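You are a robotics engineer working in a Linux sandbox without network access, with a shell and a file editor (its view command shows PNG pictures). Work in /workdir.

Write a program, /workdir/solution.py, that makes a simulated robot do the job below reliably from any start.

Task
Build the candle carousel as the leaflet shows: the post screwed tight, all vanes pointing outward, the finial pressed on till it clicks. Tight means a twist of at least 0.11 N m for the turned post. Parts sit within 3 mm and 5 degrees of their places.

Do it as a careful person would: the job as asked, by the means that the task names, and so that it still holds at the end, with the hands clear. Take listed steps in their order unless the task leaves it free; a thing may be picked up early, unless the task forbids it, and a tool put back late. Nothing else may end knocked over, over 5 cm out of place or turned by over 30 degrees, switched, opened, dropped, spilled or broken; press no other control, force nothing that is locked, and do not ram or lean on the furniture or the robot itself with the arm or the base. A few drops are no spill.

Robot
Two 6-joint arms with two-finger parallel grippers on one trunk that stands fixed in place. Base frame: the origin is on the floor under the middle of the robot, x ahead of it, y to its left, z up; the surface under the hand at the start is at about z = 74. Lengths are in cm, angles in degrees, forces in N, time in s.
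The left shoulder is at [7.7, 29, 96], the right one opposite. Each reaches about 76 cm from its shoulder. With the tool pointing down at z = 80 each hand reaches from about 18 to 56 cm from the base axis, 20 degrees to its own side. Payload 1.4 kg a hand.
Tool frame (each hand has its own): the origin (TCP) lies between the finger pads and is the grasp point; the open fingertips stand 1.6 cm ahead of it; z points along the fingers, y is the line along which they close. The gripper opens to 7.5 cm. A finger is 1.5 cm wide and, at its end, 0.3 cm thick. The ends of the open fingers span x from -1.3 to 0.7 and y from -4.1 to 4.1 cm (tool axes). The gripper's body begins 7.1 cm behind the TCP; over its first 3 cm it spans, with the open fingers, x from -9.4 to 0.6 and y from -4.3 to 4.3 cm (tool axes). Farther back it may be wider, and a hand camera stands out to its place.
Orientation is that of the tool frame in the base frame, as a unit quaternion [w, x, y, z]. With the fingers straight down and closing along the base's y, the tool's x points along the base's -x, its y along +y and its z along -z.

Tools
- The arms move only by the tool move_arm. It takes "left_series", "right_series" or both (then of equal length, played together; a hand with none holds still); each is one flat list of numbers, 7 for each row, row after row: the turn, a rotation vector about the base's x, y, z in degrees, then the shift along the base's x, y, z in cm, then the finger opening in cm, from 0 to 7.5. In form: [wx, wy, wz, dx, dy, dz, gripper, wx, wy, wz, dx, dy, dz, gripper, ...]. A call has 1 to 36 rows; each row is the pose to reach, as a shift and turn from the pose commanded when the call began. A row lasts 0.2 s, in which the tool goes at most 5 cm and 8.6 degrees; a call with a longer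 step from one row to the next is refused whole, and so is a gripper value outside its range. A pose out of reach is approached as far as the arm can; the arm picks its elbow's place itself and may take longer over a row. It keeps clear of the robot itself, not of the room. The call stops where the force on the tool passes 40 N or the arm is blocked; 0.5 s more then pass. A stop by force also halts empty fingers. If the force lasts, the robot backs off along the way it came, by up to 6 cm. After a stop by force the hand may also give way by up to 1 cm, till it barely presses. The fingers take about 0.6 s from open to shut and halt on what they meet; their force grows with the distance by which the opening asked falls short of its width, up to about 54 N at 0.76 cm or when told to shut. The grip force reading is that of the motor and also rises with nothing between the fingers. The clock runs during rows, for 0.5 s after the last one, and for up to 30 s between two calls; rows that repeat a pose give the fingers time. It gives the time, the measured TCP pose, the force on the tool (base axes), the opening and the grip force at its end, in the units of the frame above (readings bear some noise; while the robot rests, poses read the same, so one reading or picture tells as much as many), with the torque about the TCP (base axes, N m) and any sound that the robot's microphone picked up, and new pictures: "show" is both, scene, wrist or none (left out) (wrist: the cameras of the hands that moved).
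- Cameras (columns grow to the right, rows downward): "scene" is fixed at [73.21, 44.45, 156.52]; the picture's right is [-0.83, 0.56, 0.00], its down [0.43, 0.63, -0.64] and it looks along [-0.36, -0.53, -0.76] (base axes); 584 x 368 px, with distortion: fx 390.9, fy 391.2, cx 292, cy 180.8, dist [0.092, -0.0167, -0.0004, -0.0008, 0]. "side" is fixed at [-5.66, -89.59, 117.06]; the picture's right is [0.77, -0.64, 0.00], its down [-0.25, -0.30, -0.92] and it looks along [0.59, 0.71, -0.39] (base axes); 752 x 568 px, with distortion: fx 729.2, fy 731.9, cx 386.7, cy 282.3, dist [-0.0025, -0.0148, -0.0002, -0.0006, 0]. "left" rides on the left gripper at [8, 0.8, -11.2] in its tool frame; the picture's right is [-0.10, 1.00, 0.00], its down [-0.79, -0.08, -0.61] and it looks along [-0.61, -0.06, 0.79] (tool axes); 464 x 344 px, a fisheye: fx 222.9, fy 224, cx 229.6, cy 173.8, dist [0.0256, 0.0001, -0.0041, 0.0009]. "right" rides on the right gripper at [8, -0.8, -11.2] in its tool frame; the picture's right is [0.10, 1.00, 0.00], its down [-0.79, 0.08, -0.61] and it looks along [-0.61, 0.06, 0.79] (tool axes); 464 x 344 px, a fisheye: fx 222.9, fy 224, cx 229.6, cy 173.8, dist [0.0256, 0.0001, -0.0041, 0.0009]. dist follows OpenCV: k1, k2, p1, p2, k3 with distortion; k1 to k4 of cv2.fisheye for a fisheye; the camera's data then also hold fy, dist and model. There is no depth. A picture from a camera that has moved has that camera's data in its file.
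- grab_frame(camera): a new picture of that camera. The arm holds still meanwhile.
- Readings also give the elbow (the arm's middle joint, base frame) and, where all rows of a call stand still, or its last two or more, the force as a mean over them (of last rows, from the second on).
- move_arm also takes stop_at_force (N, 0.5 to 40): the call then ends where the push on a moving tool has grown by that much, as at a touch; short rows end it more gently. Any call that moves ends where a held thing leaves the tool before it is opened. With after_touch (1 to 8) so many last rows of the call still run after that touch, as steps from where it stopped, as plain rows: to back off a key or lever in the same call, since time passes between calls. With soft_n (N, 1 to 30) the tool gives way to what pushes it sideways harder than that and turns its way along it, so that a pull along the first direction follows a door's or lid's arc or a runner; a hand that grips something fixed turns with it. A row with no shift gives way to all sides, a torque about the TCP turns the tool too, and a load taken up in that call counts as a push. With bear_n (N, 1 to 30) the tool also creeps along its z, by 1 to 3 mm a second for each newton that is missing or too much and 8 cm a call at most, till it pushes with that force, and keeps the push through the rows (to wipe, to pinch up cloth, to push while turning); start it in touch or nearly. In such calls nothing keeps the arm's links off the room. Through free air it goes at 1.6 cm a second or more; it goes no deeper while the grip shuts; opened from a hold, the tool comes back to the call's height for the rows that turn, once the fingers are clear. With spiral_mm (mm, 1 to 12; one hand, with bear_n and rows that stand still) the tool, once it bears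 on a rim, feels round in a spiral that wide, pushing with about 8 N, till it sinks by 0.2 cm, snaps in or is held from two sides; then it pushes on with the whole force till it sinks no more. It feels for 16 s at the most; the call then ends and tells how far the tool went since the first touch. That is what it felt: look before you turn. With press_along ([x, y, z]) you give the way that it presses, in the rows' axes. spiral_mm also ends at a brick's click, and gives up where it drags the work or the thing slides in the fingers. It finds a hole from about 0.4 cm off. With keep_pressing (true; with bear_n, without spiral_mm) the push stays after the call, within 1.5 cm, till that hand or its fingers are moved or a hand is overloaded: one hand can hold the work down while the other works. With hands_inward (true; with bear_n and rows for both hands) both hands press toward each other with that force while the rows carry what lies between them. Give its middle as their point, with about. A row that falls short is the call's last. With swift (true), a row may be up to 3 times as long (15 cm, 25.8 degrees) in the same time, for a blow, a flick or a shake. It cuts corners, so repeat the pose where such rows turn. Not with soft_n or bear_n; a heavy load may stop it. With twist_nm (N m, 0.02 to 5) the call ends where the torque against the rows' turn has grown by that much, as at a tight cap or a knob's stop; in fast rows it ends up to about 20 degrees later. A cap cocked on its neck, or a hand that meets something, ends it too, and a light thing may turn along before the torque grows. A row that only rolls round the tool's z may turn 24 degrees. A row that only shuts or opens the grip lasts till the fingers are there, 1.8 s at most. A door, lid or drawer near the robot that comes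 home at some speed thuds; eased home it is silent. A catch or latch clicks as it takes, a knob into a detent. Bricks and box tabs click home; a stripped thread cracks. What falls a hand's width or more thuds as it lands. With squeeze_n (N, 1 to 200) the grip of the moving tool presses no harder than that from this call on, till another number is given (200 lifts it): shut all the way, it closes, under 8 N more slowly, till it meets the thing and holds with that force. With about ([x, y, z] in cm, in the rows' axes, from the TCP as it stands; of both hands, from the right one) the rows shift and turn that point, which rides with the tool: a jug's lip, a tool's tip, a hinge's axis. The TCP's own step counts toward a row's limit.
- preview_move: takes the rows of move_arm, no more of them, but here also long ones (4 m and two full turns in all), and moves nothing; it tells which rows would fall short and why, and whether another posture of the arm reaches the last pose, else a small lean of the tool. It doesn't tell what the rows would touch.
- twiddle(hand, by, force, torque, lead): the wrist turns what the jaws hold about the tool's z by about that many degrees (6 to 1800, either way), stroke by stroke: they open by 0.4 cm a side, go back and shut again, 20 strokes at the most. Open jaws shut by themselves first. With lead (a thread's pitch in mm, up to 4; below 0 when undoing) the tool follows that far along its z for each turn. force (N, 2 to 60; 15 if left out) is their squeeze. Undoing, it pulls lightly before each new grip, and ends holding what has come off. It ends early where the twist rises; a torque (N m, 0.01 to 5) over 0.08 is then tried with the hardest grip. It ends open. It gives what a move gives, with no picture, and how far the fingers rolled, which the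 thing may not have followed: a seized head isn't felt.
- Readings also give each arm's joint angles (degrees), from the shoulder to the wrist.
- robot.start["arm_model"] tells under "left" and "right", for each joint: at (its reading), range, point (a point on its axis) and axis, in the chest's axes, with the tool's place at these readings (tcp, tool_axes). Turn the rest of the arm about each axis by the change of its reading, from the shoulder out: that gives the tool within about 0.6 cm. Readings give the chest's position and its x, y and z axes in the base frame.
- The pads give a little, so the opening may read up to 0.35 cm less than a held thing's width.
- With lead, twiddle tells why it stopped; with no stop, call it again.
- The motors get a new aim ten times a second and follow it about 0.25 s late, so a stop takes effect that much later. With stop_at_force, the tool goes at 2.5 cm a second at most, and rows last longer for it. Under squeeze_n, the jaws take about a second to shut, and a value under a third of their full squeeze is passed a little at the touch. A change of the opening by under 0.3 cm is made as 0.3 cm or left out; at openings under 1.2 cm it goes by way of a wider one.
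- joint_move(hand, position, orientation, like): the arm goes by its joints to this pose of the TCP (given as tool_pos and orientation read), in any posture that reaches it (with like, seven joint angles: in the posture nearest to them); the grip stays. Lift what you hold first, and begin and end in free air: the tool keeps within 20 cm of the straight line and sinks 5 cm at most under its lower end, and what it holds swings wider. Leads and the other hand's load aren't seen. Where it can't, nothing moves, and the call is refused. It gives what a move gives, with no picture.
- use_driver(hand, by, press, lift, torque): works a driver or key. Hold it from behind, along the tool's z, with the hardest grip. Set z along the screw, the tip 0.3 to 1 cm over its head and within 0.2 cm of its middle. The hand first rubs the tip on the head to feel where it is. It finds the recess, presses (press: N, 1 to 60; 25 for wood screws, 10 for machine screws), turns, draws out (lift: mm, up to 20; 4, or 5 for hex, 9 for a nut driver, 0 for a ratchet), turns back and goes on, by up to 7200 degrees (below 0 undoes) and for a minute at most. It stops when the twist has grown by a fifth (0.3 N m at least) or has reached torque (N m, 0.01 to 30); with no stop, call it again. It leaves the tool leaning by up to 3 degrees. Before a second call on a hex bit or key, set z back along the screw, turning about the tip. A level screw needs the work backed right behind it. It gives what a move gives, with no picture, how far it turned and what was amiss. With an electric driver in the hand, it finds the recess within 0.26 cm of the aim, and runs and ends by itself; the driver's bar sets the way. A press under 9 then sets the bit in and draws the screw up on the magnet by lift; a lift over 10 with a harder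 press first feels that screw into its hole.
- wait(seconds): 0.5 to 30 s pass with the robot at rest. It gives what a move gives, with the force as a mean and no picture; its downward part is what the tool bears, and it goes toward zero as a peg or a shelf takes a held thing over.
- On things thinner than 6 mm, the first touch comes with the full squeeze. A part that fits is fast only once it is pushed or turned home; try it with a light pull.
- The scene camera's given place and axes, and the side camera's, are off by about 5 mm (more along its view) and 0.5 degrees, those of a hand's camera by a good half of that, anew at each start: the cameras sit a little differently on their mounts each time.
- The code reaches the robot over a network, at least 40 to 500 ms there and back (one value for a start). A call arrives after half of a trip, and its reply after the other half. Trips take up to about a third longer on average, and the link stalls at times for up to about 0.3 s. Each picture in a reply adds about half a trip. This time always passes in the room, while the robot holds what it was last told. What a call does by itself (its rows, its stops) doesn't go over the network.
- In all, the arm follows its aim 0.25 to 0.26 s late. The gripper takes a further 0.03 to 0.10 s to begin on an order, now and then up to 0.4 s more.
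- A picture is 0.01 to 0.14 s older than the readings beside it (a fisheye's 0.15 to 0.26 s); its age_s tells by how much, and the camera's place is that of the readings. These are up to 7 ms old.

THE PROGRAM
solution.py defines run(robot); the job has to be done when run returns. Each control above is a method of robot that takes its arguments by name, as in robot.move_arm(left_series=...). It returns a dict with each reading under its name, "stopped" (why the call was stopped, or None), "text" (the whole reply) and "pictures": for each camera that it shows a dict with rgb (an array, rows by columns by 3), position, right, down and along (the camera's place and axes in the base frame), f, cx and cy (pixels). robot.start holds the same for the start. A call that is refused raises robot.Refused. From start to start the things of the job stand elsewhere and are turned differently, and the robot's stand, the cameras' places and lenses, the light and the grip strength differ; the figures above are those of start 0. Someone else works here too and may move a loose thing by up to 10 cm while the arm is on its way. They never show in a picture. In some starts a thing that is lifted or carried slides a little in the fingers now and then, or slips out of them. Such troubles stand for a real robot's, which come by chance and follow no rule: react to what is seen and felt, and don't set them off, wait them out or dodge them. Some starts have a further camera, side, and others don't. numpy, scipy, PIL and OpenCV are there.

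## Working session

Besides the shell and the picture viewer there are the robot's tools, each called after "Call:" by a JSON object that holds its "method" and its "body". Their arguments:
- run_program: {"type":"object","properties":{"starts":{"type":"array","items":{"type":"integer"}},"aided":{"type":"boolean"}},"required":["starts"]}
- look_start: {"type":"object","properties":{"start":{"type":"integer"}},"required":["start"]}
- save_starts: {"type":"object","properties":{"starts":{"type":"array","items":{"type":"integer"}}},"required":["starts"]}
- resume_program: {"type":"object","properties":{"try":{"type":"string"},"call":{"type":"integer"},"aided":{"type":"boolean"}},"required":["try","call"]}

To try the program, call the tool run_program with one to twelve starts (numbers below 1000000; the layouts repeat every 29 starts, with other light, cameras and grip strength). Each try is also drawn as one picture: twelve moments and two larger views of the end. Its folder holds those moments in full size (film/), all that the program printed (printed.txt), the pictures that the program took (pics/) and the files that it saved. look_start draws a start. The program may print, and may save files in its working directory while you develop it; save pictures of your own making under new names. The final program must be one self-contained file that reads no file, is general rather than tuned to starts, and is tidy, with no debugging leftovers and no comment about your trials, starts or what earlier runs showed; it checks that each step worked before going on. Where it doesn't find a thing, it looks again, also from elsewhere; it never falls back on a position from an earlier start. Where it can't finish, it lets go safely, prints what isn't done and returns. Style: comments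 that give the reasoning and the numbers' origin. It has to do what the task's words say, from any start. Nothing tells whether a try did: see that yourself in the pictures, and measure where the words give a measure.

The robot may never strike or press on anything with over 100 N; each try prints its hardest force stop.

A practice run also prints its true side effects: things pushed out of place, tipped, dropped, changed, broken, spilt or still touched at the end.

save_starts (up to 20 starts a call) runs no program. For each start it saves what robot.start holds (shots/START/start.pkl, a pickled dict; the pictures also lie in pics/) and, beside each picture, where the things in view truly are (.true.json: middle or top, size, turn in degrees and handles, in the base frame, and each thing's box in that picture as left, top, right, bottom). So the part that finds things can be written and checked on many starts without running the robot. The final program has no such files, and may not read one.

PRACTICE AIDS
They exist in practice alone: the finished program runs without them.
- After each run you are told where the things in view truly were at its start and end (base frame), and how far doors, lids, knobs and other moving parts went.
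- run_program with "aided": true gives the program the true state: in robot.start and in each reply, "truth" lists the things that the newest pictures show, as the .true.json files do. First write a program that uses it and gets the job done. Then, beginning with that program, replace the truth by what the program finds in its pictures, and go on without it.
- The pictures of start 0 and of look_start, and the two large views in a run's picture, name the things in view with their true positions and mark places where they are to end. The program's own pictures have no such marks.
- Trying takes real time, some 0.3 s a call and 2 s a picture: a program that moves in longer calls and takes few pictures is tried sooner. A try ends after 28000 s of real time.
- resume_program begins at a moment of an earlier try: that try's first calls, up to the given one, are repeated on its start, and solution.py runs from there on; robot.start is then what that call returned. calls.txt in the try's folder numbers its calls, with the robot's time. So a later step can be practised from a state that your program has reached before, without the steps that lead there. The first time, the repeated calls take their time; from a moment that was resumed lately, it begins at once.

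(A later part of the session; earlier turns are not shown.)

```bash
cd /workdir && cat src/87_turn.py src/90_job.py
```

```text
    # ----- turning things about the carousel's axis -----

    def free_holes(self, host):
        """The holes of the base or hub, in its frame, that hold no socket or vane yet."""
        holes = BASE_HOLES if host.kind == "base" else HUB_HOLES
        taken = [t.seat[:2, 3] for t in self.parts if t.host is host and t.kind in ("socket", "vane")]
        return holes[cdist(holes[:, :2, 3], taken + [(0, 0)]).min(1) > 1.5]

    def spin(self, hub, steps):
        """Turn the hub by so many steps of 15 degrees, or as far toward that as one stroke goes."""
        axis, way, scene = frame(hub.pose[:3, 0], UP, hub.pose[:3, 3]), np.sign(steps), self.obstacles()
        cost = np.array([self.rate(arm, axis @ ROUND, PIN_GRASPS, slice(None), scene, 1.0) for arm in self.arms])
        worst, count = cost + PIN_GRASPS.cost, 0
        while count < abs(steps) and np.isfinite(np.maximum(worst, np.roll(cost, -way * (count + 1), 1))).any():
            count += 1
            worst = np.maximum(worst, np.roll(cost, -way * count, 1))
        if not count:
            raise Failed("no hand can spin the hub")
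        a, k, g = np.unravel_index(np.argmin(worst), worst.shape)
        arm, hold = self.arms[a], ROUND[k] @ PIN_GRASPS.poses[g]
        trace("spin", arm.name, steps, count, g)

        def tool(degrees=0.0):
            return frame(axis[:3, 0], UP, hub.pose[:3, 3]) @ turn(Z, degrees) @ hold

        self.reach(arm, tool() @ shift(z=-BACK_OFF), PIN_GRASPS.opening[g])
        self.expect([arm], self.doubts_down(hub))
        self.close_on(arm, tool(), PIN_GRASPS.squeeze)
        self.follow(arm, arm.solve(tool(way * np.arange(5, 15 * count + 1, 5.0))), learn=False)
        hub.seat = hub.seat @ turn(Z, 15 * way * count)
        carry_along(self.parts)
        self.let_go(arm, arm.gap + 1.2)
        self.expect([arm], self.doubts_down(hub), (12, 7, 4, 2))

    def spin_for(self, arm, grasp):
        """Spin the hub, if need be, so that this arm can fill a hole in this grasp, and more after it."""
        hub, steps = self.the("hub"), np.arange(-12, 12)
        for _ in range(3):
            seats = hub.pose @ turn(Z, 15 * steps)[:, None] @ self.free_holes(hub)
            cost = self.rate(arm, seats, GRASPS["vane"], [grasp], self.obstacles(but=self.wheel()), PEG + HOVER)[..., 0]
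            if cost[steps == 0].min() <= cost.min() + 0.45:
                return
            self.spin(hub, steps[np.argmin(cost.min(1) + 0.02 * np.abs(steps) - 0.15 * (cost < cost.min() + 0.4).sum(1))])

    def screw(self, post):
        """Screw the post down in strokes, pushing on it so that the base keeps still on the mat.

        The wrist's reading of the twist is its own friction while the thread runs. Once it has risen
        by twice the task's 0.11 N m, the post is tight; soon after that the pads or the base slip,
        which saves the thread."""
        base, hold, yaws = post.host, GRASPS["post"].poses[0], np.arange(360, -361, -6.0)

        def tools(degrees):
            return shift(*post.pose[:3, 3]) @ turn(Z, degrees) @ hold

        strokes = []
        for arm in self.arms:
            joints = arm.solve(tools(yaws))
            free = spare_range(joints) > 0
            free[free] = self.room(arm, joints[free], self.obstacles(but=[post]), 4.6) > 1
            runs = ndimage.label(free)[0]
            strokes.append(yaws[free & (runs == np.argmax(np.bincount(runs, free)))][:45])
        arm, stroke = max(zip(self.arms, strokes), key=lambda pair: len(pair[1]))
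        if len(stroke) < 8:
            raise Failed("no hand can turn the post")
        trace("screw", arm.name, stroke[0], stroke[-1])
        self.reach(arm, tools(stroke[0]) @ shift(z=-1.5), 4.6)
        idle, risen = 0.2, 0
        for _ in range(int(9 * 360 / (stroke[0] - stroke[-1])) + 1):    # the thread takes some 4 turns
            self.expect([arm], {post: np.array([0.5, 0.5, 1e-3, 0.03, 0.03, 0.1]), base: STANDING / 2})
            self.glide(arm, tools(stroke[0]))
            self.trim(arm, tools(stroke[0]), within=(2, 2, 3, 0.15, 0.15, 0.2), tries=1)
            self.shut(arm, 30)
            if abs(arm.gap - GRASPS["post"].width[0]) > 0.4:
                raise Lost(post)
            for part in np.array_split(stroke[1:], (len(stroke) + 6) // 8):
                try:
                    twist = self.follow(arm, arm.solve(tools(part)), learn=False, push=8, twist_nm=0.7)[arm.name + "_moment"][2]
                except Stopped as stop:
                    trace("screw stop", stop)
                    if "twist" not in str(stop) and "torque" not in str(stop):
                        raise
                    twist, risen = 0.7, 3
                idle = min(idle, max(twist, 0.08))
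                risen += (twist > idle + 0.13) + 2 * (twist > idle + 0.22)
                trace("  turn", part[-1], twist, round(post.seat[2, 3], 2))
                if risen > 2:
                    self.glide(arm, arm.pose, learn=False)
                    return self.let_go(arm, 4.6)
            self.glide(arm, arm.pose, learn=False)
            self.set_grip(arm, 4.6)
            self.follow(arm, arm.solve(tools(stroke[::-1])))
        raise Failed("the post doesn't get tight")

    def press(self, finial):
        """Press the finial home from above, where the wrist bears no moment. Push fits take up to 25 N."""
        grasps, upright = GRASPS["finial"], np.arange(5)
        poses = frame(finial.pose[:3, 0], UP, finial.pose[:3, 3]) @ ROUND
        cost = np.array([self.rate(arm, poses, grasps, upright, self.obstacles(but=[finial]), 1.0) for arm in self.arms])
        cost += 3 * grasps.cost[upright] + self.random.uniform(0, finial.tries, cost.shape)
        if not np.isfinite(cost.min()):
            raise Failed("no hand can press on the finial")
        a, k, g = np.unravel_index(np.argmin(cost), cost.shape)
        arm, hold = self.arms[a], shift(*-finial.pose[:3, 3]) @ poses[k] @ grasps.poses[g]
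        self.reach(arm, shift(*finial.pose[:3, 3]) @ hold @ shift(z=-BACK_OFF), grasps.opening[g])
        self.expect([arm], self.doubts_down(finial))
        self.close_on(arm, shift(*finial.pose[:3, 3]) @ hold, grasps.squeeze)
        tool = arm.pose
        for push in (14, 21, 28, 35):
            if not self.clicked and not arm.adrift:
                with suppress(Stopped):
                    reply = self.glide(arm, shift(z=-0.2) @ tool, 0.05, learn=False, push=push)
                    trace("press", push, reply[arm.name + "_ft_force"], numbers(inverse(tool) @ arm.pose), said(reply))
        self.glide(arm, arm.pose, learn=False)
        self.let_go(arm, grasps.opening[g])
        if not self.clicked:
            raise Failed("the finial did not click")


# ---------------------------------------------------------------------------------------------
# The job, in the leaflet's order.
# ---------------------------------------------------------------------------------------------

ORDER = ("post", "socket", "taper", "hub", "vane", "finial")


class Job(Fitter):
    base_set = post_tight = holes_known = checked = False
    unsure = False      # whether what is built has to be looked over before going on
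    current = None      # the part in work
    blocked = None      # a part that no hand could get at

    def choose_site(self):
        """Between the racks, where both hands reach and one can stand upright over the post."""
        points = moved(self.bench.pose, box(np.arange(7, 22, 0.5), np.arange(-12, 12, 0.5), (0,)))
        points = points[self.bench.solids().clearance(spheres(points + UP)[:, None], 15) > 10.3]
        near, far = np.sort(cdist(points[:, :2], [(6, 30), (6, -30)])).T
        overhang = np.maximum(10.5 - moved(inverse(self.bench.pose), points)[:, 0], 0)
        cost = np.maximum(near - 42, 0) + 0.15 * np.abs(far - 44) + 0.3 * overhang + np.maximum(33 - points[:, 0], 0)
        self.site = points[np.argmin(cost)]

    def seats_at_site(self, kind):
        """The poses in which a part of this kind may come to sit, before the base is there."""
        hub = BASE_TOP + POST_SHOULDER
        seat = {"base": shift(), "post": shift(z=BASE_TOP), "socket": BASE_HOLES @ shift(z=-DISH),
                "taper": BASE_HOLES @ shift(z=CUP_FLOOR - DISH), "hub": shift(z=hub), "vane": shift(z=hub) @ HUB_HOLES,
                "finial": shift(z=hub + HUB_BOSS)}[kind]
        return shift(*self.site) @ (seat[..., None, :, :] @ ROUND).reshape(-1, 4, 4)

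    def set_base(self):
        """Clear the site, and bring the base there by its stud."""
        self.current, seats = self.the("base"), self.seats_at_site("base")
        in_the_way = [t for t in self.parts if t.kind != "base" and norm((moved(t.pose, t.shape.marks) - self.site)[:, :2]).min() < 12]
        if in_the_way and self.current.in_hand is None:
            part = min(in_the_way, key=lambda t: (t.tries, -t.middle[2]))
            return self.move_aside(part, self.seats_at_site(part.kind))
        self.put_down(self.fetch(self.current, seats, LIFT), seats)
        self.base_set = True

    def find_holes(self):
        """The base may have turned along as the post came tight."""
        base = self.the("base")
        points, known = moved(base.pose, circle(BASE_HOLES[0, :2, 3] @ unit([1, 1]), BASE_TOP + 0.1, 12)), np.zeros((12, 3, 3))
        eyes = [arm for arm in self.arms if self.viewpoint(arm, points, known, (16, 26), self.the("post").solids())]
        if not eyes:
            raise Failed("no view of the base's holes")
        self.look(eyes, {base: STANDING})
        turn_to_holes(self.views, base)
        self.expect(eyes, {base: STANDING / 2})
        self.holes_known = True

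    def places(self, kind):
        """The free places for a part of this kind, each as a host and a seat in that."""
        if kind == "vane":
            return [(self.the("hub"), seat) for seat in self.free_holes(self.the("hub"))]
        if kind == "socket":
            places = [(self.the("base"), hole @ shift(z=-DISH)) for hole in self.free_holes(self.the("base"))]
        else:
            host, height = {"post": ("base", BASE_TOP), "taper": ("socket", CUP_FLOOR), "hub": ("post", POST_SHOULDER),
                            "finial": ("hub", HUB_BOSS)}[kind]
            places = [(t, shift(z=height)) for t in self.parts
                      if t.kind == host and not any(p.host is t and p.kind == kind for p in self.parts)]
        return [(host, seat @ turned) for host, seat in places for turned in ROUND]

    def fit(self, part):
        self.current, rise = part, ENTRY[part.kind] + HOVER

        def poses():
            return np.array([host.pose @ seat for host, seat in self.places(part.kind)])

        if part.kind == "vane":
            arm = self.fetch(part, self.the("hub").pose @ ROUND @ HUB_HOLES[0], rise, self.spin_for)
        else:
            arm = self.fetch(part, poses(), rise)
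        host, seat = self.places(part.kind)[self.best_of(arm, poses(), rise)]
        self.clicked = False
        self.enter(arm, host, seat)
        if part.kind == "post":
            seat = seat @ shift(z=THREAD)
        for push in (3, 9, 15) if part.kind == "finial" else (3,):
            if not self.clicked:
                self.sink(arm, host, seat, push)
        self.leave(arm, host, seat)

    def tighten(self, post):
        self.current, post.anchor = post, None
        self.screw(post)
        post.seat = post.anchor = shift(z=BASE_TOP)
        carry_along(self.parts)
        self.post_tight = True

    def hemmed_in(self):
        """The loose parts that would be hard to get at under the vanes."""
        near = [t for t in self.loose() if t.in_hand is None and t.tries < 3 and norm((t.middle - self.site)[:2]) < 32]
        return [t for t in near if self.picks(t, more=[self.wheel_to_come(t)]).min() > self.picks(t).min() + HOP]

    # ----- checking, and getting over mishaps -----

    def built(self):
        return [t for t in self.parts if t.line()[-1].kind == "base"]

    def turns(self):
        """Guesses at the turn of the base and hub: their holes on dark spots, which leaves 4 or 6 ways."""
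        guesses = []
        for thing in (t for t in self.built() if t.kind in ("base", "hub")):
            probe = Thing(thing.kind, thing.pose)
            turn_to_holes(self.views, probe)
            name, pose = ("seat", inverse(thing.host.pose) @ probe.pose) if thing.host else ("pose", probe.pose)
            guesses += [[(thing, name, pose @ turn(Z, yaw))] for yaw in range(0, 360, 60 if thing.host else 90)]
        return guesses

    def find_base(self):
        """The base has been moved; what is fitted to it has gone along."""
        base = self.the("base")
        was = base.pose
        base.pose = shift(z=-TABLE) @ was       # out of the way of the search
        carry_along(self.parts)
        self.parts.remove(base)
        try:
            self.recover(was[:3, 3])
            was = self.the("base").pose
            self.parts.remove(self.the("base"))
        finally:
            base.pose = was
            self.parts.append(base)
            carry_along(self.parts)
        if self.the("post").host:
            self.site = base.pose[:3, 3]
        self.base_set &= norm(base.pose[:3, 3] - self.site) < 2 and base.tilt < 1

    def inspect(self):
        """Look what is built over from all sides. A part that isn't seen in its place counts as loose
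        again, if it is found elsewhere."""
        for _ in range(2):
            built, self.views = self.built(), []
            points = np.vstack([moved(t.pose, spread(t.shape.halo, 12 if t.kind == "base" else 3)) for t in built])
            self.sweep(points, np.zeros((len(points), 3, 3)), 3, (18, 30))
            if not self.views:
                raise Failed("no view of the carousel")
            for _ in range(2):
                shares = self.match(self.views, {t: t.doubt for t in built}, (9, 6, 4, 3, 2), self.turns())
            trace("inspect", [(t.kind, shares[t] and round(shares[t], 2)) for t in built])
            if not below(shares[self.the("base")], 0.45):
                break
            self.find_base()
        gone = [t for t in built if any(below(shares[h], ABSENT) for h in t.line()
                                        if h.kind != "base" and not (h.kind == "post" and self.post_tight))]
        self.parts = [t for t in self.parts if t not in gone]
        with suppress(Failed):
            self.recover(self.the("base").middle)
        for thing in gone:
            if thing.kind in self.missing() and thing.host in self.parts + gone:
                self.parts.append(thing)
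        self.unsure = False

    def forget(self, part):
        """A part isn't where it was thought to be."""
        if part.host or part.kind == "base":
            self.unsure = True
        elif part in self.parts:
            self.parts.remove(part)
            self.last_seen = part.middle

    def regroup(self, failure):
        """Get the hands out of what they were doing, and note what has to be found again."""
        part, lost = self.current, failure.part if isinstance(failure, Lost) else None
        self.current = None
        if part is not None:
            part.tries += 1
        if lost is not None and lost.in_hand is None:
            self.forget(lost)
        self.unsure |= self.base_set and any(norm((a.pose[:3, 3] - self.site)[:2]) < 13 for a in self.arms)
        for arm in self.arms:
            held = arm.held
            if held is not None:
                self.shut(arm, GRASPS[held.kind].squeeze)
                if arm.gap < EMPTY:
                    held.in_hand = held.anchor = arm.held = None
                    if held.kind == "base":
                        held.pose = frame(held.pose[:3, 0], UP, np.r_[held.pose[:2, 3], TABLE])
                    self.forget(held)
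                elif held is lost or held.tries % 2 == 0 or not self.base_set or not GRASPS[held.kind].fits[arm.grasp]:
                    arm.grasp_spoilt = held.kind != "base"
            if arm.held is not None:
                with suppress(Failed):
                    self.glide(arm, shift(z=LIFT) @ arm.pose, 0.3)
            elif arm.grip == 0 or arm.gap > EMPTY and self.room(arm, arm.joints[None], self.obstacles(arm))[0] < 0.8:
                self.let_go(arm, arm.gap + 1.2 * (arm.grip == 0))
        if isinstance(failure, Blocked):
            self.blocked = failure.part

    def unblock(self, part):
        """If loose parts close by keep the hands from a part, move away the one that does so most."""
        points = spheres(moved(part.pose, part.shape.marks))
        near = sorted((t for t in self.loose() if t is not part and t.solids().clearance(points, 15) < 14),
                      key=lambda t: t.solids().clearance(points, 15) + 3 * t.tries)

        def ways(without):
            return sum(np.isfinite(self.picks(part, slew, without)).sum() for slew in (0, 30, -30)[:1 if part.tilt < 20 else 3])

        if near and ways(near) > ways([]):
            neighbour = max(near[:4], key=lambda t: ways([t]) / (1 + 9 * t.tries))
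            self.move_aside(neighbour, self.seats_at_site(neighbour.kind))

    # ----- the whole -----

    def loose(self):
        return [t for kind in ORDER for t in self.parts if t.kind == kind and not t.host]

    def step(self):
        """Do the next thing that isn't done. Tells whether there was one."""
        self.current, loose = None, self.loose()
        spoilt = [arm for arm in self.arms if arm.held is not None and arm.grasp_spoilt]
        adrift = [arm for arm in self.arms if arm.adrift]
        if adrift:
            self.renew_aim(adrift[0])
        elif self.site is None:
            self.survey()
            self.choose_site()
        elif self.missing():
            self.recover(self.last_seen)
        elif self.unsure and self.the("base").in_hand is None:
            self.inspect()
        elif spoilt:
            self.current = spoilt[0].held
            self.set_down(spoilt[0])
        elif self.blocked:
            part, self.blocked = self.blocked, None
            self.unblock(part)
        elif not self.base_set:
            self.set_base()
        elif self.the("post").host and not self.post_tight:
            self.tighten(self.the("post"))
        elif self.post_tight and not self.holes_known:
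            self.find_holes()
        elif loose and loose[0].kind == "vane" and not self.wheel() and (hemmed_in := self.hemmed_in()):
            self.move_aside(hemmed_in[0], self.seats_at_site(hemmed_in[0].kind))
        elif loose:     # of its kind: one in a hand or on the carousel, else the least troublesome, else the topmost
            self.fit(min((t for t in loose if t.kind == loose[0].kind), key=lambda t: (
                t.in_hand is None, t.tries - 2 * (norm((t.middle - self.site)[:2]) < 10), -t.middle[2])))
        elif not self.clicked:
            self.current = self.the("finial")
            self.press(self.current)
        elif not self.checked:
            self.inspect()
            self.checked = not self.loose()
        else:
            return False
        return True

    def work(self):
        """Go through the steps. Returns None when all is done, else the failure that ended it."""
        failure, failures = None, []
        while len(failures) < 40 and failures[-8:].count(str(failure)) < 7:
            try:
                if failure:
                    self.regroup(failure)
                while self.step():
                    save_step(self)
                return None
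            except (Failed, self.robot.Refused, ValueError) as error:
                failure = error
                failures.append(str(error))
                print("Setback:", error)
                trace_failure(self, error)
        return failure

    def stand_clear(self):
        """Put down whatever is held, and take both hands away."""
        with suppress(Failed):
            self.regroup(None)
        for arm in self.arms:
            if arm.held is not None and arm.held.kind != "base":
                with suppress(Failed):
                    self.set_down(arm)
            if arm.held is not None:
                with suppress(Failed):
                    self.glide(arm, shift(z=TABLE - moved(arm.held.pose, arm.held.shape.points)[:, 2].min()) @ arm.pose)
                with suppress(Failed):
                    self.let_go(arm, arm.gap + 1.5)
        for arm in self.arms * 2:       # twice, as one may be in the other's way
            with suppress(Failed):
                self.rest(arm)


def run(robot):
    job = Job(robot)
    failure = job.work()
    job.stand_clear()
    if failure is None:
        return print("The carousel is built.")
    undone = [t.kind for t in job.loose()] + job.missing()
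    undone += ["screwing the post tight"] * (not job.post_tight) + ["the finial's click"] * (not job.clicked)
    print(f"Gave up because {failure}. Not done: {', '.join(undone) or 'the last check'}.")
```

```bash
cd /workdir && cat src/40_shapes.py src/50_vision.py
```

```text
# ---------------------------------------------------------------------------------------------
# The parts' shapes. Their sizes were measured by fitting these models to many calibrated pictures.
# ---------------------------------------------------------------------------------------------

SMOOTH, CREASE, RIM = range(3)      # a smooth edge shows only as an outline; a rim is a hole's


class Shape:
    """Edges to look for in pictures, convex solids, and points on the skin."""

    def __init__(self, spacing=0.3):
        self.spacing, self.edges, self.clouds = spacing, [], []

    def edge(self, points, along, face, other_face, sharp):
        self.edges.append(np.hstack(np.broadcast_arrays(points, along, face, other_face)
                                    + (np.full((len(points), 1), sharp),)))

    def ring(self, centre, radius, face, other_face, sharp):
        """A circle round z; its two faces' normals are given as (outward, upward)."""
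        out = circle(1, 0, max(12, int(2 * np.pi * radius / self.spacing)), 0.5)
        self.edge(centre + radius * out, np.cross(UP, out), face[0] * out + face[1] * UP,
                  other_face[0] * out + other_face[1] * UP, sharp)
        return self

    def turned(self, *profile):
        """A body of revolution from its (radius, z) profile, bottom to top."""
        profile = np.array(profile, float)
        rise = np.diff(profile, axis=0)
        face = unit(np.c_[rise[:, 1], -rise[:, 0]])
        for k in range(1, len(rise)):
            self.ring(profile[k, 1] * UP, profile[k, 0], face[k - 1], face[k], int(face[k - 1] @ face[k] < 0.7))
        for k in np.flatnonzero(rise[:, 1] > 0.01):
            count = max(1, int(norm(rise[k]) / self.spacing))
            for part in (np.arange(count) + 0.5) / count:
                self.edge(circle(*(profile[k] + part * rise[k]), 32), circle(*unit(rise[k]), 32),
                          circle(*face[k], 32, -0.5), circle(*face[k], 32, 0.5), SMOOTH)
            self.clouds.append(np.vstack([circle(*profile[k]), circle(*profile[k + 1])]))
        return self

    def prism(self, corners, z0, z1, T=np.eye(4)):
        """A convex outline, counter-clockwise, raised from z0 to z1 and then moved by T."""
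        corners = np.c_[corners, np.zeros(len(corners))] @ T[:3, :3].T + T[:3, 3]
        up, sides = T[:3, 2], np.roll(corners, -1, 0) - corners
        faces, thick = unit(np.cross(sides, up)), z1 - z0 > 0.5
        for k, side in enumerate(sides):
            count = max(2, int(norm(side) / self.spacing))
            line = corners[k] + (np.arange(count)[:, None] + 0.5) / count * side
            self.edge(line + z0 * up, unit(side), faces[k], -up, int(thick))
            self.edge(line + z1 * up, unit(side), faces[k], up, int(thick))
            if thick:
                heights = z0 + (np.arange(4)[:, None] + 0.5) / 4 * (z1 - z0)
                self.edge(corners[k] + heights * up, up, faces[k - 1], faces[k], CREASE)
        self.clouds.append(np.vstack([corners + z0 * up, corners + z1 * up]))
        return self

    def block(self, half_x, half_y, z0, z1, T=np.eye(4)):
        return self.prism([(-half_x, -half_y), (half_x, -half_y), (half_x, half_y), (-half_x, half_y)], z0, z1, T)

    def round_holes(self, poses, radius):
        for T in poses:
            self.ring(T[:3, 3], radius, (0, 1), (-1, 0), RIM)
        return self

    def square_holes(self, poses, half):
        for T in (poses[:, None] @ turn(Z, [0, 90, 180, 270])).reshape(-1, 4, 4):
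            self.edge(moved(T, box((half,), (-half / 2, 0, half / 2), (0,))), T[:3, 1], UP, -T[:3, 0], RIM)
        return self

    def done(self, steel_from=np.inf):
        edges = np.vstack(self.edges)
        self.points, self.along, self.face, self.other_face = np.split(edges[:, :12], 4, axis=1)
        self.sharp = edges[:, 12].astype(int)
        self.solids = Solids.around(*self.clouds)
        _, one_per_cell = np.unique(np.round(self.points / 0.6), axis=0, return_index=True)
        self.skin = spheres(self.points[one_per_cell])
        self.middle = (self.points.min(0) + self.points.max(0)) / 2
        self.size = norm(self.points - self.middle).max()
        halo = self.points + 0.8 * unit(self.face + self.other_face)
        self.halo = spread(halo[self.solids.clearance(spheres(halo)[:, None]) > 0.55], 50)
        self.marks = spread(self.points[self.points[:, 2] < steel_from], 40)     # steel mirrors the mat
        return self


BASE_TOP, STUD_TOP, POST_SHOULDER, POST_TIP = 1.7, 3.0, 14.17, 16.76
HUB_TOP, HUB_BOSS, HUB_PIN, PEG = 1.8, 3.9, 4.75, 1.43
DISH, CUP_FLOOR, CUP_TOP = 1.12, 1.4, 3.25
BASE_HOLES = turn(Z, 45 + 90 * np.arange(4)) @ shift(7.2, 0, BASE_TOP)
HUB_HOLES = turn(Z, 60 * np.arange(6)) @ shift(3.1, 0, HUB_TOP)
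DROOP = shift(z=0.1) @ turn(Y, 2.7)     # how a vane rests in its hole
# A vane's origin is the top of its peg, its x runs along the blade, which is pitched about x.
BLADE = shift(z=0.83) @ turn(X, 31.5)
BLADE_OUTLINE = [(0.69, -0.52), (6.58, -2.07), (7.77, -1.48), (8.27, 0), (7.77, 1.48), (6.58, 2.07), (0.69, 0.52)]
# The bench's origin is the middle of its front edge. Three racks are screwed to it.
BENCH_DEPTH, BENCH_HALF_WIDTH = 66.9, 64.8
RACKS = ((shift(10.8, -28.8), 1.8, 15.0, 2.1), (shift(10.8, 28.8), 2.0, 13.5, 1.5), (shift(19.8, 28.8), 1.8, 13.5, 2.1))
VANE_RACK_HOLES = shift(10.8, -28.8 + 5.2 * (np.arange(6) - 2.5), 2.1)
SOCKET_RACK_HOLES = shift(10.8, 28.8 + 7.2 * (np.arange(4) - 1.5), 1.5)
TAPER_RACK_SEATS = shift(19.81, 28.79 + 7.21 * (np.arange(4) - 1.5), 0.6)
# What must only be kept clear of: the goods along the bench's back, the walls behind and left of
# it, and the leaflet, which leans back on a stand (its origin is the middle of its foot).
WALLS = Solids.around(box((54, 70), (-70, 70), (0, 13)), box((BENCH_DEPTH, 90), (-80, 80), (0, 90)),
                      box((-40, 90), (BENCH_HALF_WIDTH + 3, 90), (0, 90)))
LEAFLET_HALF_WIDTH = 21.2
LEAFLET = Solids.around(np.vstack([box((0, 20.6), (-21.5, 21.5), (0,)), box((16.3,), (-21.5, 21.5), (28,))]))


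def bench_shape():
    shape = Shape(0.7)
    for T, half_x, half_y, height in RACKS:
        shape.block(half_x, half_y, 0, height, T)
    front = box((0,), np.linspace(-60, 60, 100), (0,))
    shape.edge(front, np.eye(3)[Y], UP, unit([0.01, 0, -1]), SMOOTH)
    return shape.square_holes(VANE_RACK_HOLES, 0.54).round_holes(SOCKET_RACK_HOLES, 1.02).done()


SHAPES = {
    "bench": bench_shape(),
    "base": Shape(0.5).turned((0, 0), (9.5, 0), (9.5, BASE_TOP), (0, BASE_TOP))
                      .turned((0.23, BASE_TOP), (0.23, STUD_TOP), (0, STUD_TOP)).round_holes(BASE_HOLES, 0.92).done(1.8),
    "hub": Shape().turned((0, 0), (4.2, 0), (4.2, HUB_TOP), (1.19, HUB_TOP), (1.19, HUB_BOSS), (0.38, HUB_BOSS),
                          (0.38, HUB_PIN), (0, HUB_PIN)).square_holes(HUB_HOLES, 0.54).done(),
    "post": Shape().turned((0, 0), (2.09, 0), (2.09, 1.42), (0.88, 3.01), (1.31, 4.93), (1.32, 11.15), (0.99, 12.33),
                           (1.07, 13.4), (0.23, POST_SHOULDER), (0.22, POST_TIP), (0, POST_TIP)).done(14),
    "vane": Shape().block(0.69, 0.59, 0, 1.72).block(0.47, 0.47, -PEG, 0).prism(BLADE_OUTLINE, -0.1, 0.1, BLADE).done(),
    "socket": Shape().turned((0, 0), (0.85, 0), (0.85, DISH), (1.75, DISH), (1.87, 1.32), (0.88, 1.2), (0.88, 3.05),
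                             (0.93, CUP_TOP), (0, CUP_TOP)).round_holes([shift(z=CUP_TOP)], 0.78).done(),
    "taper": Shape().turned((0, 0), (0.68, 0), (0.68, 5.55), (0.47, 6.4), (0.12, 6.75), (0, 6.75)).done(),
    "finial": Shape().turned((0, 0), (1.05, 0), (1.1, 0.8), (1.14, 1.5), (0.93, 2.3), (0.52, 3.3), (0.06, 4.0),
                             (0, 4.0)).done(),
}
COUNTS = {"base": 1, "hub": 1, "post": 1, "taper": 4, "socket": 4, "finial": 1, "vane": 6}
# How parts come to lie on the bench top, as the pictures show them.
LIES = {"vane": shift(z=0.69) @ turn(Y, -8) @ turn(X, -82.5), "post": shift(z=2.08) @ turn(Y, 95),
        "finial": shift(z=1.45) @ turn(Y, 101), "taper": shift(z=0.68) @ turn(Y, 90)}


# Doubts about a pose: tilts and turn in degrees, shifts in cm. In a grip (tool axes) the pads
# settle one shift and two turns; the rest can slide.
STANDING, LYING = np.array([0.03, 0.03, 8, 0.5, 0.5, 0.004]), np.array([6, 6, 8, 0.5, 0.5, 0.3])
GRIPPED, GAUGED = np.array([0.8, 6, 0.8, 0.25, 0.012, 0.25]), np.array([0.2, 0.3, 0.2, 0.01, 0.005, 0.01])
CARRIED = np.array([0.8, 1, 0.8, 0.05, 0.012, 0.05])    # for the hand's own camera, which sees no depth
SEATED = np.array([0.6, 0.6, 0.6, 0.06, 0.06, 0.06])


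class Thing:
    def __init__(self, kind, pose):
        self.kind, self.shape, self.pose = kind, SHAPES[kind], pose
        self.in_hand = None     # its pose in the tool frame while a hand holds it
        self.host, self.seat = None, None   # what it is fitted to, and its pose in that one's frame
        self.anchor = None      # where a grip, seat or rack should have it; repeated fits can't stray from that
        self.tries = 0          # how often handling it has failed

    @property
    def middle(self):
        return moved(self.pose, self.shape.middle[None])[0]

    @property
    def tilt(self):
        return angle(self.pose[:3, 2], UP)

    @property
    def doubt(self):
        """How far it may be from where it is thought to be, as six spreads (see adjust)."""
        if self.in_hand is not None:       # the finial is round both ways, so the pads don't square it up
            return GRIPPED * ((8, 1, 8, 1, 2, 1) if self.kind == "finial" else 1)
        if self.host or self.anchor is not None:       # the hub is free to spin, and vanes rattle
            return SEATED * {"hub": (2, 2, 12, 1, 1, 1), "vane": (3, 3, 3, 2, 2, 2)}.get(self.kind, (2, 2, 2, 1.5, 1.5, 1))
        return STANDING if self.tilt < 1 and abs(self.pose[2, 3] - TABLE) < 0.1 else LYING

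    def other_guesses(self):
        """Where else it may have got to, each as a list of (thing, attribute, value)."""
        if self.in_hand is not None:        # swung about the pads' middle, or slid between them
            slid = [shift(x, 0, 1 + z) @ turn(Y, swing) @ shift(z=-1) @ self.in_hand for swing in (0, 12, -12, 25, -25)
                    for x, z in ((0, 0), (0.5, 0), (-0.5, 0), (0, 0.5), (0, 1.0))]
            return [[(self, "in_hand", T), (self, "anchor", T)] for T in slid]
        if self.host:
            return [[(hub, "seat", hub.seat @ turn(Z, spin))] for hub in self.line() if hub.kind == "hub"
                    for spin in (3, -3, 7, -7, 12, -12, 18, -18, 26, -26)]
        middle = shift(*self.middle)
        return [[(self, "pose", shift(x, y) @ middle @ turn(Z, yaw) @ inverse(middle) @ self.pose)]
                for x, y, yaw in zip(*grid((-1, 0, 1), (-1, 0, 1), (-12, 12))) if self.anchor is None]

    def solids(self):
        return self.shape.solids.at(self.pose)

    def line(self):
        """Itself, what it is fitted to, and so on down."""
        return [self] + (self.host.line() if self.host else [])


class Bench(Thing):
    leaflet = None      # its pose in the bench's frame

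    def furniture(self):
        return Solids.join([WALLS, LEAFLET.at(self.leaflet)]).at(self.pose)

    def height_of(self, thing):
        """How high a thing's lowest point is over the bench top; what hangs over the edge doesn't count."""
        points = moved(inverse(self.pose) @ thing.pose, thing.shape.points)
        return points[points[:, 0] > 0, 2].min(initial=np.inf)


def carry_along(things):
    """Let fitted parts follow their hosts."""
    for thing in sorted(things, key=lambda t: len(t.line())):
        if thing.host:
            thing.pose = thing.host.pose @ thing.seat


# ---------------------------------------------------------------------------------------------
# Seeing: the shapes' edges are laid over the hand cameras' pictures and shifted till they fit.
# ---------------------------------------------------------------------------------------------

# How far a camera may be from where the calibrated arm puts it, in degrees and cm.
CAMERA_DOUBT = np.array([0.15, 0.15, 0.15, 0.08, 0.08, 0.08])


class View:
    """One picture of a hand camera, with the state of the robot when it was taken."""

    def __init__(self, picture, arm, other_arm):
        self.image = cv2.GaussianBlur(np.ascontiguousarray(picture["rgb"][..., :3]), (0, 0), 0.6)
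        self.focal = np.array([picture["f"], picture.get("fy", picture["f"])])
        self.centre, self.dist = np.array([picture["cx"], picture["cy"]]), np.array(picture["dist"], float)
        self.arm, self.read, self.play, self.gap = arm, arm.read.copy(), arm.play.copy(), arm.gap
        self.fix, self.slip = arm.fix, np.zeros(6)
        self.place()
        robot = Solids.join([arm.solids(camera=False, margin=0), other_arm.solids(margin=0), TRUNK])
        self.robot = robot.at(inverse(arm.pose @ arm.camera))

    def place(self):
        self.model = self.fix @ self.arm.camera_for(self.read, self.play, self.arm.errors)
        self.pose = self.model @ motion(self.slip)

    def project(self, P):
        """Pixels for points in the camera's frame (OpenCV's fisheye model)."""
        r = np.hypot(P[..., 0], P[..., 1]) + 1e-9
        t = np.arctan2(r, P[..., 2])
        t2, k = np.minimum(t * t, 2.5), self.dist
        bend = t * (1 + t2 * (k[0] + t2 * (k[1] + t2 * (k[2] + t2 * k[3]))))
        return P[..., :2] * (bend / r)[..., None] * self.focal + self.centre

    def framed(self, P, uv, margin=4):
        """Whether points lie in the picture and in the lens' sharp circle, 66 degrees round."""
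        size = np.array(self.image.shape[1::-1])
        return ((uv > margin) & (uv < size - 1 - margin)).all(-1) & (P[..., 2] > (0.39 + margin / 300) * norm(P))

    def sample(self, uv):
        """Colours at pixels (rows, columns, 2)."""
        uv = uv.astype(np.float32)
        return cv2.remap(self.image, uv[..., 0], uv[..., 1], cv2.INTER_LINEAR,
                         borderMode=cv2.BORDER_REPLICATE).astype(np.float32)

    def colours(self, points):
        """The colours at points of the room, and whether each is in the picture, clear of the robot."""
        P = moved(inverse(self.pose), points)
        uv = self.project(P)
        seen = self.framed(P, uv)
        seen[seen] = ~self.robot.hide(P[seen], np.zeros(3))
        pixel = np.where(seen[:, None], uv + 0.5, 0).astype(int)
        return self.image[pixel[:, 1], pixel[:, 0]].astype(np.float32), seen

    def open_mat(self):
        """For each pixel, how many pixels off the nearest one is that doesn't show the mat."""
        rgb = self.image.astype(np.float32)
        mat = cv2.morphologyEx(is_mat(rgb).astype(np.uint8), cv2.MORPH_CLOSE, np.ones((2, 2), np.uint8))
        # A blade seen edge-on blends with the mat, but shows as a thin line that is warmer.
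        mat[cv2.morphologyEx(cv2.GaussianBlur(warmth(rgb), (0, 0), 0.7), cv2.MORPH_TOPHAT, np.ones((5, 5))) > 0.04] = 0
        across, down = np.radians(grid(np.arange(-70, 71, 1.5), np.arange(-54, 55, 1.5)))
        off = np.hypot(across, down)
        rays = 150 * np.c_[np.sinc(off / np.pi) * across, np.sinc(off / np.pi) * down, np.cos(off)]
        for u, v in self.project(rays[self.robot.hide(rays, np.zeros(3))]):    # black plastic can look blue
            cv2.circle(mat, (int(u), int(v)), 9, 0, -1)
        return cv2.distanceTransform(mat, cv2.DIST_L2, 3)

    def outline(self, thing, scene):
        """The thing's visible edges: their points (camera frame), pixels, outward normals, and
        which of them lie on its outline."""
        shape, A = thing.shape, inverse(self.pose) @ thing.pose
        sight = unit(inverse(A)[:3, 3] - shape.points)
        a, b = (sight * shape.face).sum(1), (sight * shape.other_face).sum(1)
        outer = (a * b < 0) & (shape.sharp != RIM)
        k = np.flatnonzero(outer | ((shape.sharp == CREASE) & (a > 0.1) & (b > 0.1)) | ((shape.sharp == RIM) & (a > 0.3)))
        P = moved(A, shape.points[k] + 0.04 * sight[k])
        uv = self.project(P)
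        keep = self.framed(P, uv)
        keep[keep] = ~self.robot.hide(P[keep], np.zeros(3))
        keep[keep] = ~scene.hide(moved(self.pose, P[keep]), self.pose[:3, 3])
        k, P, uv = k[keep], P[keep], uv[keep]
        along = unit(self.project(P + 0.02 * shape.along[k] @ A[:3, :3].T) - uv)
        normal = np.c_[along[:, 1], -along[:, 0]]
        outward = self.project(P + 0.02 * unit(shape.face[k] + shape.other_face[k]) @ A[:3, :3].T) - uv
        return P, uv, normal * np.where((normal * outward).sum(1) < 0, -1, 1)[:, None], outer[k]

    def edges(self, uv, normal, outer, reach, red=False):
        """How far along each normal the picture's edge lies, and how clear it is (0 to 1).

        Beyond 3 pixels the nearest edge is often a wrong one, so the outline is first shifted as a
        whole to where it meets most."""
        steps = np.arange(-reach - 2, reach + 3)
        line = uv[:, None] + normal[:, None] * steps[:, None]
        aside = 0.8 * np.c_[normal[:, 1], -normal[:, 0]][:, None]
        a, b = self.sample(line + aside), self.sample(line - aside)
        colour = (a + b) / 2
        step = norm(colour[:, 2:] - colour[:, :-2])
        clear = np.maximum(step - norm(a - b)[:, 1:-1] - 3, 0)[:, 1:-1]
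        clear = clear / (clear + 10) * ~(outer[:, None] & is_mat(colour[:, :-4]) & is_mat(colour[:, 1:-3]))
        if red:     # nothing else is red, so a taper's outline can be told from all edges near it
            inside, outside = redness(colour[:, :-4]), redness(colour[:, 4:])
            clear = np.maximum(clear, 0.5) * np.clip((inside - np.maximum(outside, 0.2) - 0.04) / 0.08, 0, 1) * outer[:, None]
            step = np.maximum(redness(colour[:, :-2]) - redness(colour[:, 2:]), 0) * step
        steps, rows, expected = steps[2:-2], np.arange(len(uv)), np.zeros(len(uv))
        if reach > 3:
            moves = np.stack(grid(steps, steps), -1)
            moves = moves[norm(moves) <= reach]
            met = clear[rows, np.rint(moves @ normal.T).astype(int) + reach].mean(1)
            expected = normal @ moves[np.argmax(met * (1 - 0.25 * (norm(moves) / reach) ** 2))]
        peak = (step[:, 1:-1] >= step[:, :-2]) & (step[:, 1:-1] >= step[:, 2:])
        score = clear * peak * np.exp(-0.5 * ((steps - expected[:, None]) / min(2.0, reach / 2)) ** 2)
        k = score.argmax(1)
        before, at, after = step[rows, k], step[rows, k + 1], step[rows, k + 2]
        offset = steps[k] + np.clip(0.5 * (before - after) / np.minimum(before - 2 * at + after, -1e-6), -0.5, 0.5)
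        agrees = 1 / (1 + ((offset - expected) / min(2.0, reach / 2.5)) ** 2) ** 2
        return offset, (clear * peak)[rows, k], agrees

    def slopes(self, P, normal):
        """Pixels along the normals for each cm that the points move (camera frame)."""
        uv = self.project(P)
        return np.stack([((self.project(P + 1e-3 * e) - uv) * normal).sum(1) * 1e3 for e in np.eye(3)], 1)


def warmth(rgb):
    return (rgb[..., 0] - rgb[..., 2]) / (rgb[..., 0] + rgb[..., 2] + 15)


def is_mat(rgb):
    """The bench's mat is blue and all the parts are warm; this holds in shade and under a colour cast."""
    return warmth(rgb) < -0.06


def redness(rgb):
    """About 0.5 on a taper, and 0.2 at most on wood and brass."""
    return (rgb[..., 0] - rgb[..., 1]) / (rgb[..., 0] + rgb[..., 1] + 6)


def twist_slopes(F, points, slopes):
    """How the edges move for a small motion() in the frame F."""
    local = slopes @ F[:3, :3]
    return np.c_[np.radians(np.cross(moved(inverse(F), points), local)), local]


def support(views, thing, scene):
    """The share of a thing's visible edges that the pictures bear out, and how many there are."""
    found = total = 0
    for view in views:
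        _, uv, normal, outer = view.outline(thing, scene)
        if len(uv):
            offset, clear, _ = view.edges(uv, normal, outer, 2, thing.kind == "taper")
            weight = np.where(outer, 1.0, 0.4)      # a crease shows only in a favourable light
            found += (weight * np.minimum(clear * 2.5, 1) * np.exp(-0.5 * (offset / 0.9) ** 2)).sum()
            total += weight.sum()
    return found / max(total, 1e-9), total


def adjust(views, doubts, things, reaches, landmarks=(), beliefs=None, camera_doubt=CAMERA_DOUBT):
    """Fit the poses of the things in doubts, and the cameras' own, to the pictures' edges.

    doubts gives each such thing's six spreads; landmarks count as known; things may hide others.
    With beliefs, {arm: (mean, information)}, the arms' errors are fitted too; with no camera_doubt
    the cameras stay as they are. Each of the reaches is one round's search range in pixels."""
    free, arms = list(doubts), list(beliefs or ())
    first = 6 * (len(views) + len(free))
    holder = {view.arm.held: k for k, view in enumerate(views) if view.arm.held is not None}
    # A held thing moves in the tool's frame, a fitted one in its host's, any other in the room's.
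    kept_as = {t: "in_hand" if t in holder else "seat" if t.host else "pose" for t in free}
    start = {t: getattr(t, kept_as[t]) if t.anchor is None else t.anchor for t in free}
    pivot = {t: np.eye(4) if t in holder else shift(*moved(start[t], t.shape.middle[None])[0]) for t in free}
    state = np.reshape([numbers(inverse(pivot[t]) @ getattr(t, kept_as[t]) @ inverse(start[t]) @ pivot[t])
                        for t in free], (-1, 6))

    def place():
        for view in views:
            view.place()
        for t, x in zip(free, state):
            setattr(t, kept_as[t], pivot[t] @ motion(x) @ inverse(pivot[t]) @ start[t])
        for t, k in holder.items():
            t.pose = views[k].pose @ inverse(views[k].arm.camera) @ t.in_hand
        carry_along(things)

    place()
    for reach in reaches:
        H = np.zeros((first + 30 * len(arms),) * 2)
        g = np.zeros(len(H))
        scene = Solids.join(t.solids() for t in things)
        for k, view in enumerate(views):
            own = 6 * k + np.arange(6)
            if view.arm in arms:
                nudged = view.fix @ view.arm.camera_for(view.read, view.play, view.arm.errors + 1e-3 * np.eye(30))
                chain = numbers(inverse(view.model) @ nudged).T * 1e3
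            outlines = {t: view.outline(t, scene) for t in free + list(landmarks)
                        if t.shape.size > 6 or angle(t.middle - view.pose[:3, 3], view.pose[:3, 2]) < 75}
            for t, (P, uv, normal, outer) in outlines.items():
                if len(P) < 6:
                    continue
                offset, clear, agrees = view.edges(uv, normal, outer, reach, t.kind == "taper")
                # Half a pixel of noise; neighbours along an edge err alike, so many count as few.
                weight = clear * agrees * min(1, (80 if t.shape.size > 8 else 40) / len(P)) / 0.5 ** 2
                for rival in (r for r in outlines if (r in holder) != (t in holder) and len(outlines[r][0])):
                    # Where a held part's edge runs close by another, the two are easily mixed up.
                    close = (cdist(uv, outlines[rival][1]) < 4.5) & (np.abs(normal @ outlines[rival][2].T) > 0.8)
                    weight[close.any(1)] *= 0.05
                points, slopes = moved(view.pose, P), view.slopes(P, normal) @ view.pose[:3, :3].T
                blocks = [(own, -twist_slopes(view.pose, points, slopes))]
                if view.arm in arms:
                    blocks.append((first + 30 * arms.index(view.arm) + np.arange(30), blocks[0][1] @ chain))
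                if t in holder:
                    blocks.append((6 * holder[t] + np.arange(6), twist_slopes(views[holder[t]].pose, points, slopes)))
                for mover in (m for m in t.line() if m in doubts):
                    F = mover.pose @ inverse(getattr(mover, kept_as[mover])) @ pivot[mover]
                    blocks.append((6 * (len(views) + free.index(mover)) + np.arange(6), twist_slopes(F, points, slopes)))
                index, J = np.concatenate([b[0] for b in blocks]), np.hstack([b[1] for b in blocks])
                # Blur and light swell or shrink an outline by some 0.4 pixels, which says nothing of
                # the distance; so that share of the misfit is taken out.
                swell = weight * outer / np.sqrt(weight @ outer + 0.4 ** -2)
                np.add.at(H, np.ix_(index, index), J.T @ (J * weight[:, None]) - np.outer(swell @ J, swell @ J))
                np.add.at(g, index, J.T @ (weight * offset - swell * (swell @ offset)))
        now = np.concatenate([view.slip for view in views] + list(state))
        if camera_doubt is None:
            now[:6 * len(views)] = 0
        spreads = [np.full(6, 1e-5) if camera_doubt is None else camera_doubt] * len(views)
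        firm = np.concatenate(spreads + [doubts[t] for t in free]) ** -2.0
        firm /= 1 + (now ** 2 * firm) / 16      # a belief that proves far off is given up by degrees
        H[np.arange(first), np.arange(first)] += firm
        g[:first] -= firm * now
        for k, arm in enumerate(arms):
            part = slice(first + 30 * k, first + 30 * k + 30)
            H[part, part] += beliefs[arm][1]
            g[part] -= beliefs[arm][1] @ (arm.errors - beliefs[arm][0])
        step = np.linalg.solve(H, g)
        for k, view in enumerate(views):
            view.slip = view.slip + step[6 * k:6 * k + 6]
        state += step[6 * len(views):first].reshape(len(free), 6)
        for k, arm in enumerate(arms):
            arm.errors = arm.errors + step[first + 30 * k:first + 30 * k + 30]
        place()


def seat_from_fingers(views):
    """How the camera sits on its hand, from the outline of the dark fingers in its pictures.

    Returns a belief about the arm's errors, as a mean and an information matrix."""
    outer = [(0.63, 0.17, 1.51), (0.63, 0.67, -1.27), (0.63, 2.13, -4.8)]
    inner = [(-0.69, 0, 1.51), (-1.84, 0, 0.23), (-4.03, 0, -3.2)]
    lines = [(*pair, 10, (0, 1, 0)) for pair in zip(outer, outer[1:])] + [((0.56, 0.05, 1.51), (0.56, 0.2, 1.51), 3, UP)]
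    lines += [(*pair, 9, (-1, 0, 0)) for pair in zip(inner, inner[1:])]
    model = np.array([(np.add(a, part * np.subtract(b, a)), unit(np.subtract(b, a)), out)
                      for a, b, count, out in lines for part in (np.arange(count) + 0.5) / count])
    seat, prior = np.zeros(6), np.diag(ERROR_SPREAD[SEAT] ** -2.0)
    for reach in (18, 18, 18, 18, 8, 8, 8, 4, 4, 4):
        H, g = prior.copy(), -prior @ seat
        for view in views:
            edge = model + np.array([[0, view.gap / 2, 0], [0, 0, 0], [0, 0, 0]])
            edge = np.vstack([edge, edge * [1, -1, 1]])
            A = inverse(view.arm.mount @ motion(seat))
            P = moved(A, edge[:, 0])
            uv = view.project(P)
            along, out = (view.project(P + 0.02 * edge[:, k] @ A[:3, :3].T) - uv for k in (1, 2))
            normal = unit(np.c_[along[:, 1], -along[:, 0]])
            normal *= np.sign((normal * out).sum(1))[:, None]
            steps, rows = np.arange(-reach, reach + 1), np.arange(len(P))
            colour = view.sample(uv[:, None] + normal[:, None] * np.arange(-reach - 4, reach + 5)[:, None])
            light, tinted = colour.max(2), np.ptp(colour, axis=2) > 14
            rise = light[:, 2:] - light[:, :-2]
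            fits = (rise[:, 3:-3] >= np.maximum(rise[:, 2:-4], rise[:, 4:-2])) & ~tinted[:, :-8] & tinted[:, 8:]
            score = (fits & (light[:, :-8] < 100)) * np.clip(rise[:, 3:-3], 0, 40) * np.exp(-(steps / reach) ** 2 * 1.5)
            k = score.argmax(1)
            before, at, after = rise[rows, k + 2], rise[rows, k + 3], rise[rows, k + 4]
            offset = steps[k] + np.clip(0.5 * (before - after) / np.minimum(before - 2 * at + after, -1e-6), -0.5, 0.5)
            weight = (score.max(1) > 0) * np.clip((at - 8) / 15, 0, 1) / (1 + (offset * 3 / reach) ** 2) ** 2
            weight /= 0.3 ** 2 * len(views)
            J = -twist_slopes(np.eye(4), P, view.slopes(P, normal))
            H += J.T @ (J * weight[:, None])
            g += J.T @ (weight * offset)
        seat += np.linalg.solve(H, g)
    mean, information = USUAL_ERRORS.copy(), np.diag(ERROR_SPREAD ** -2.0)
    mean[SEAT], information[SEAT, SEAT] = seat, H
    return mean, information
```

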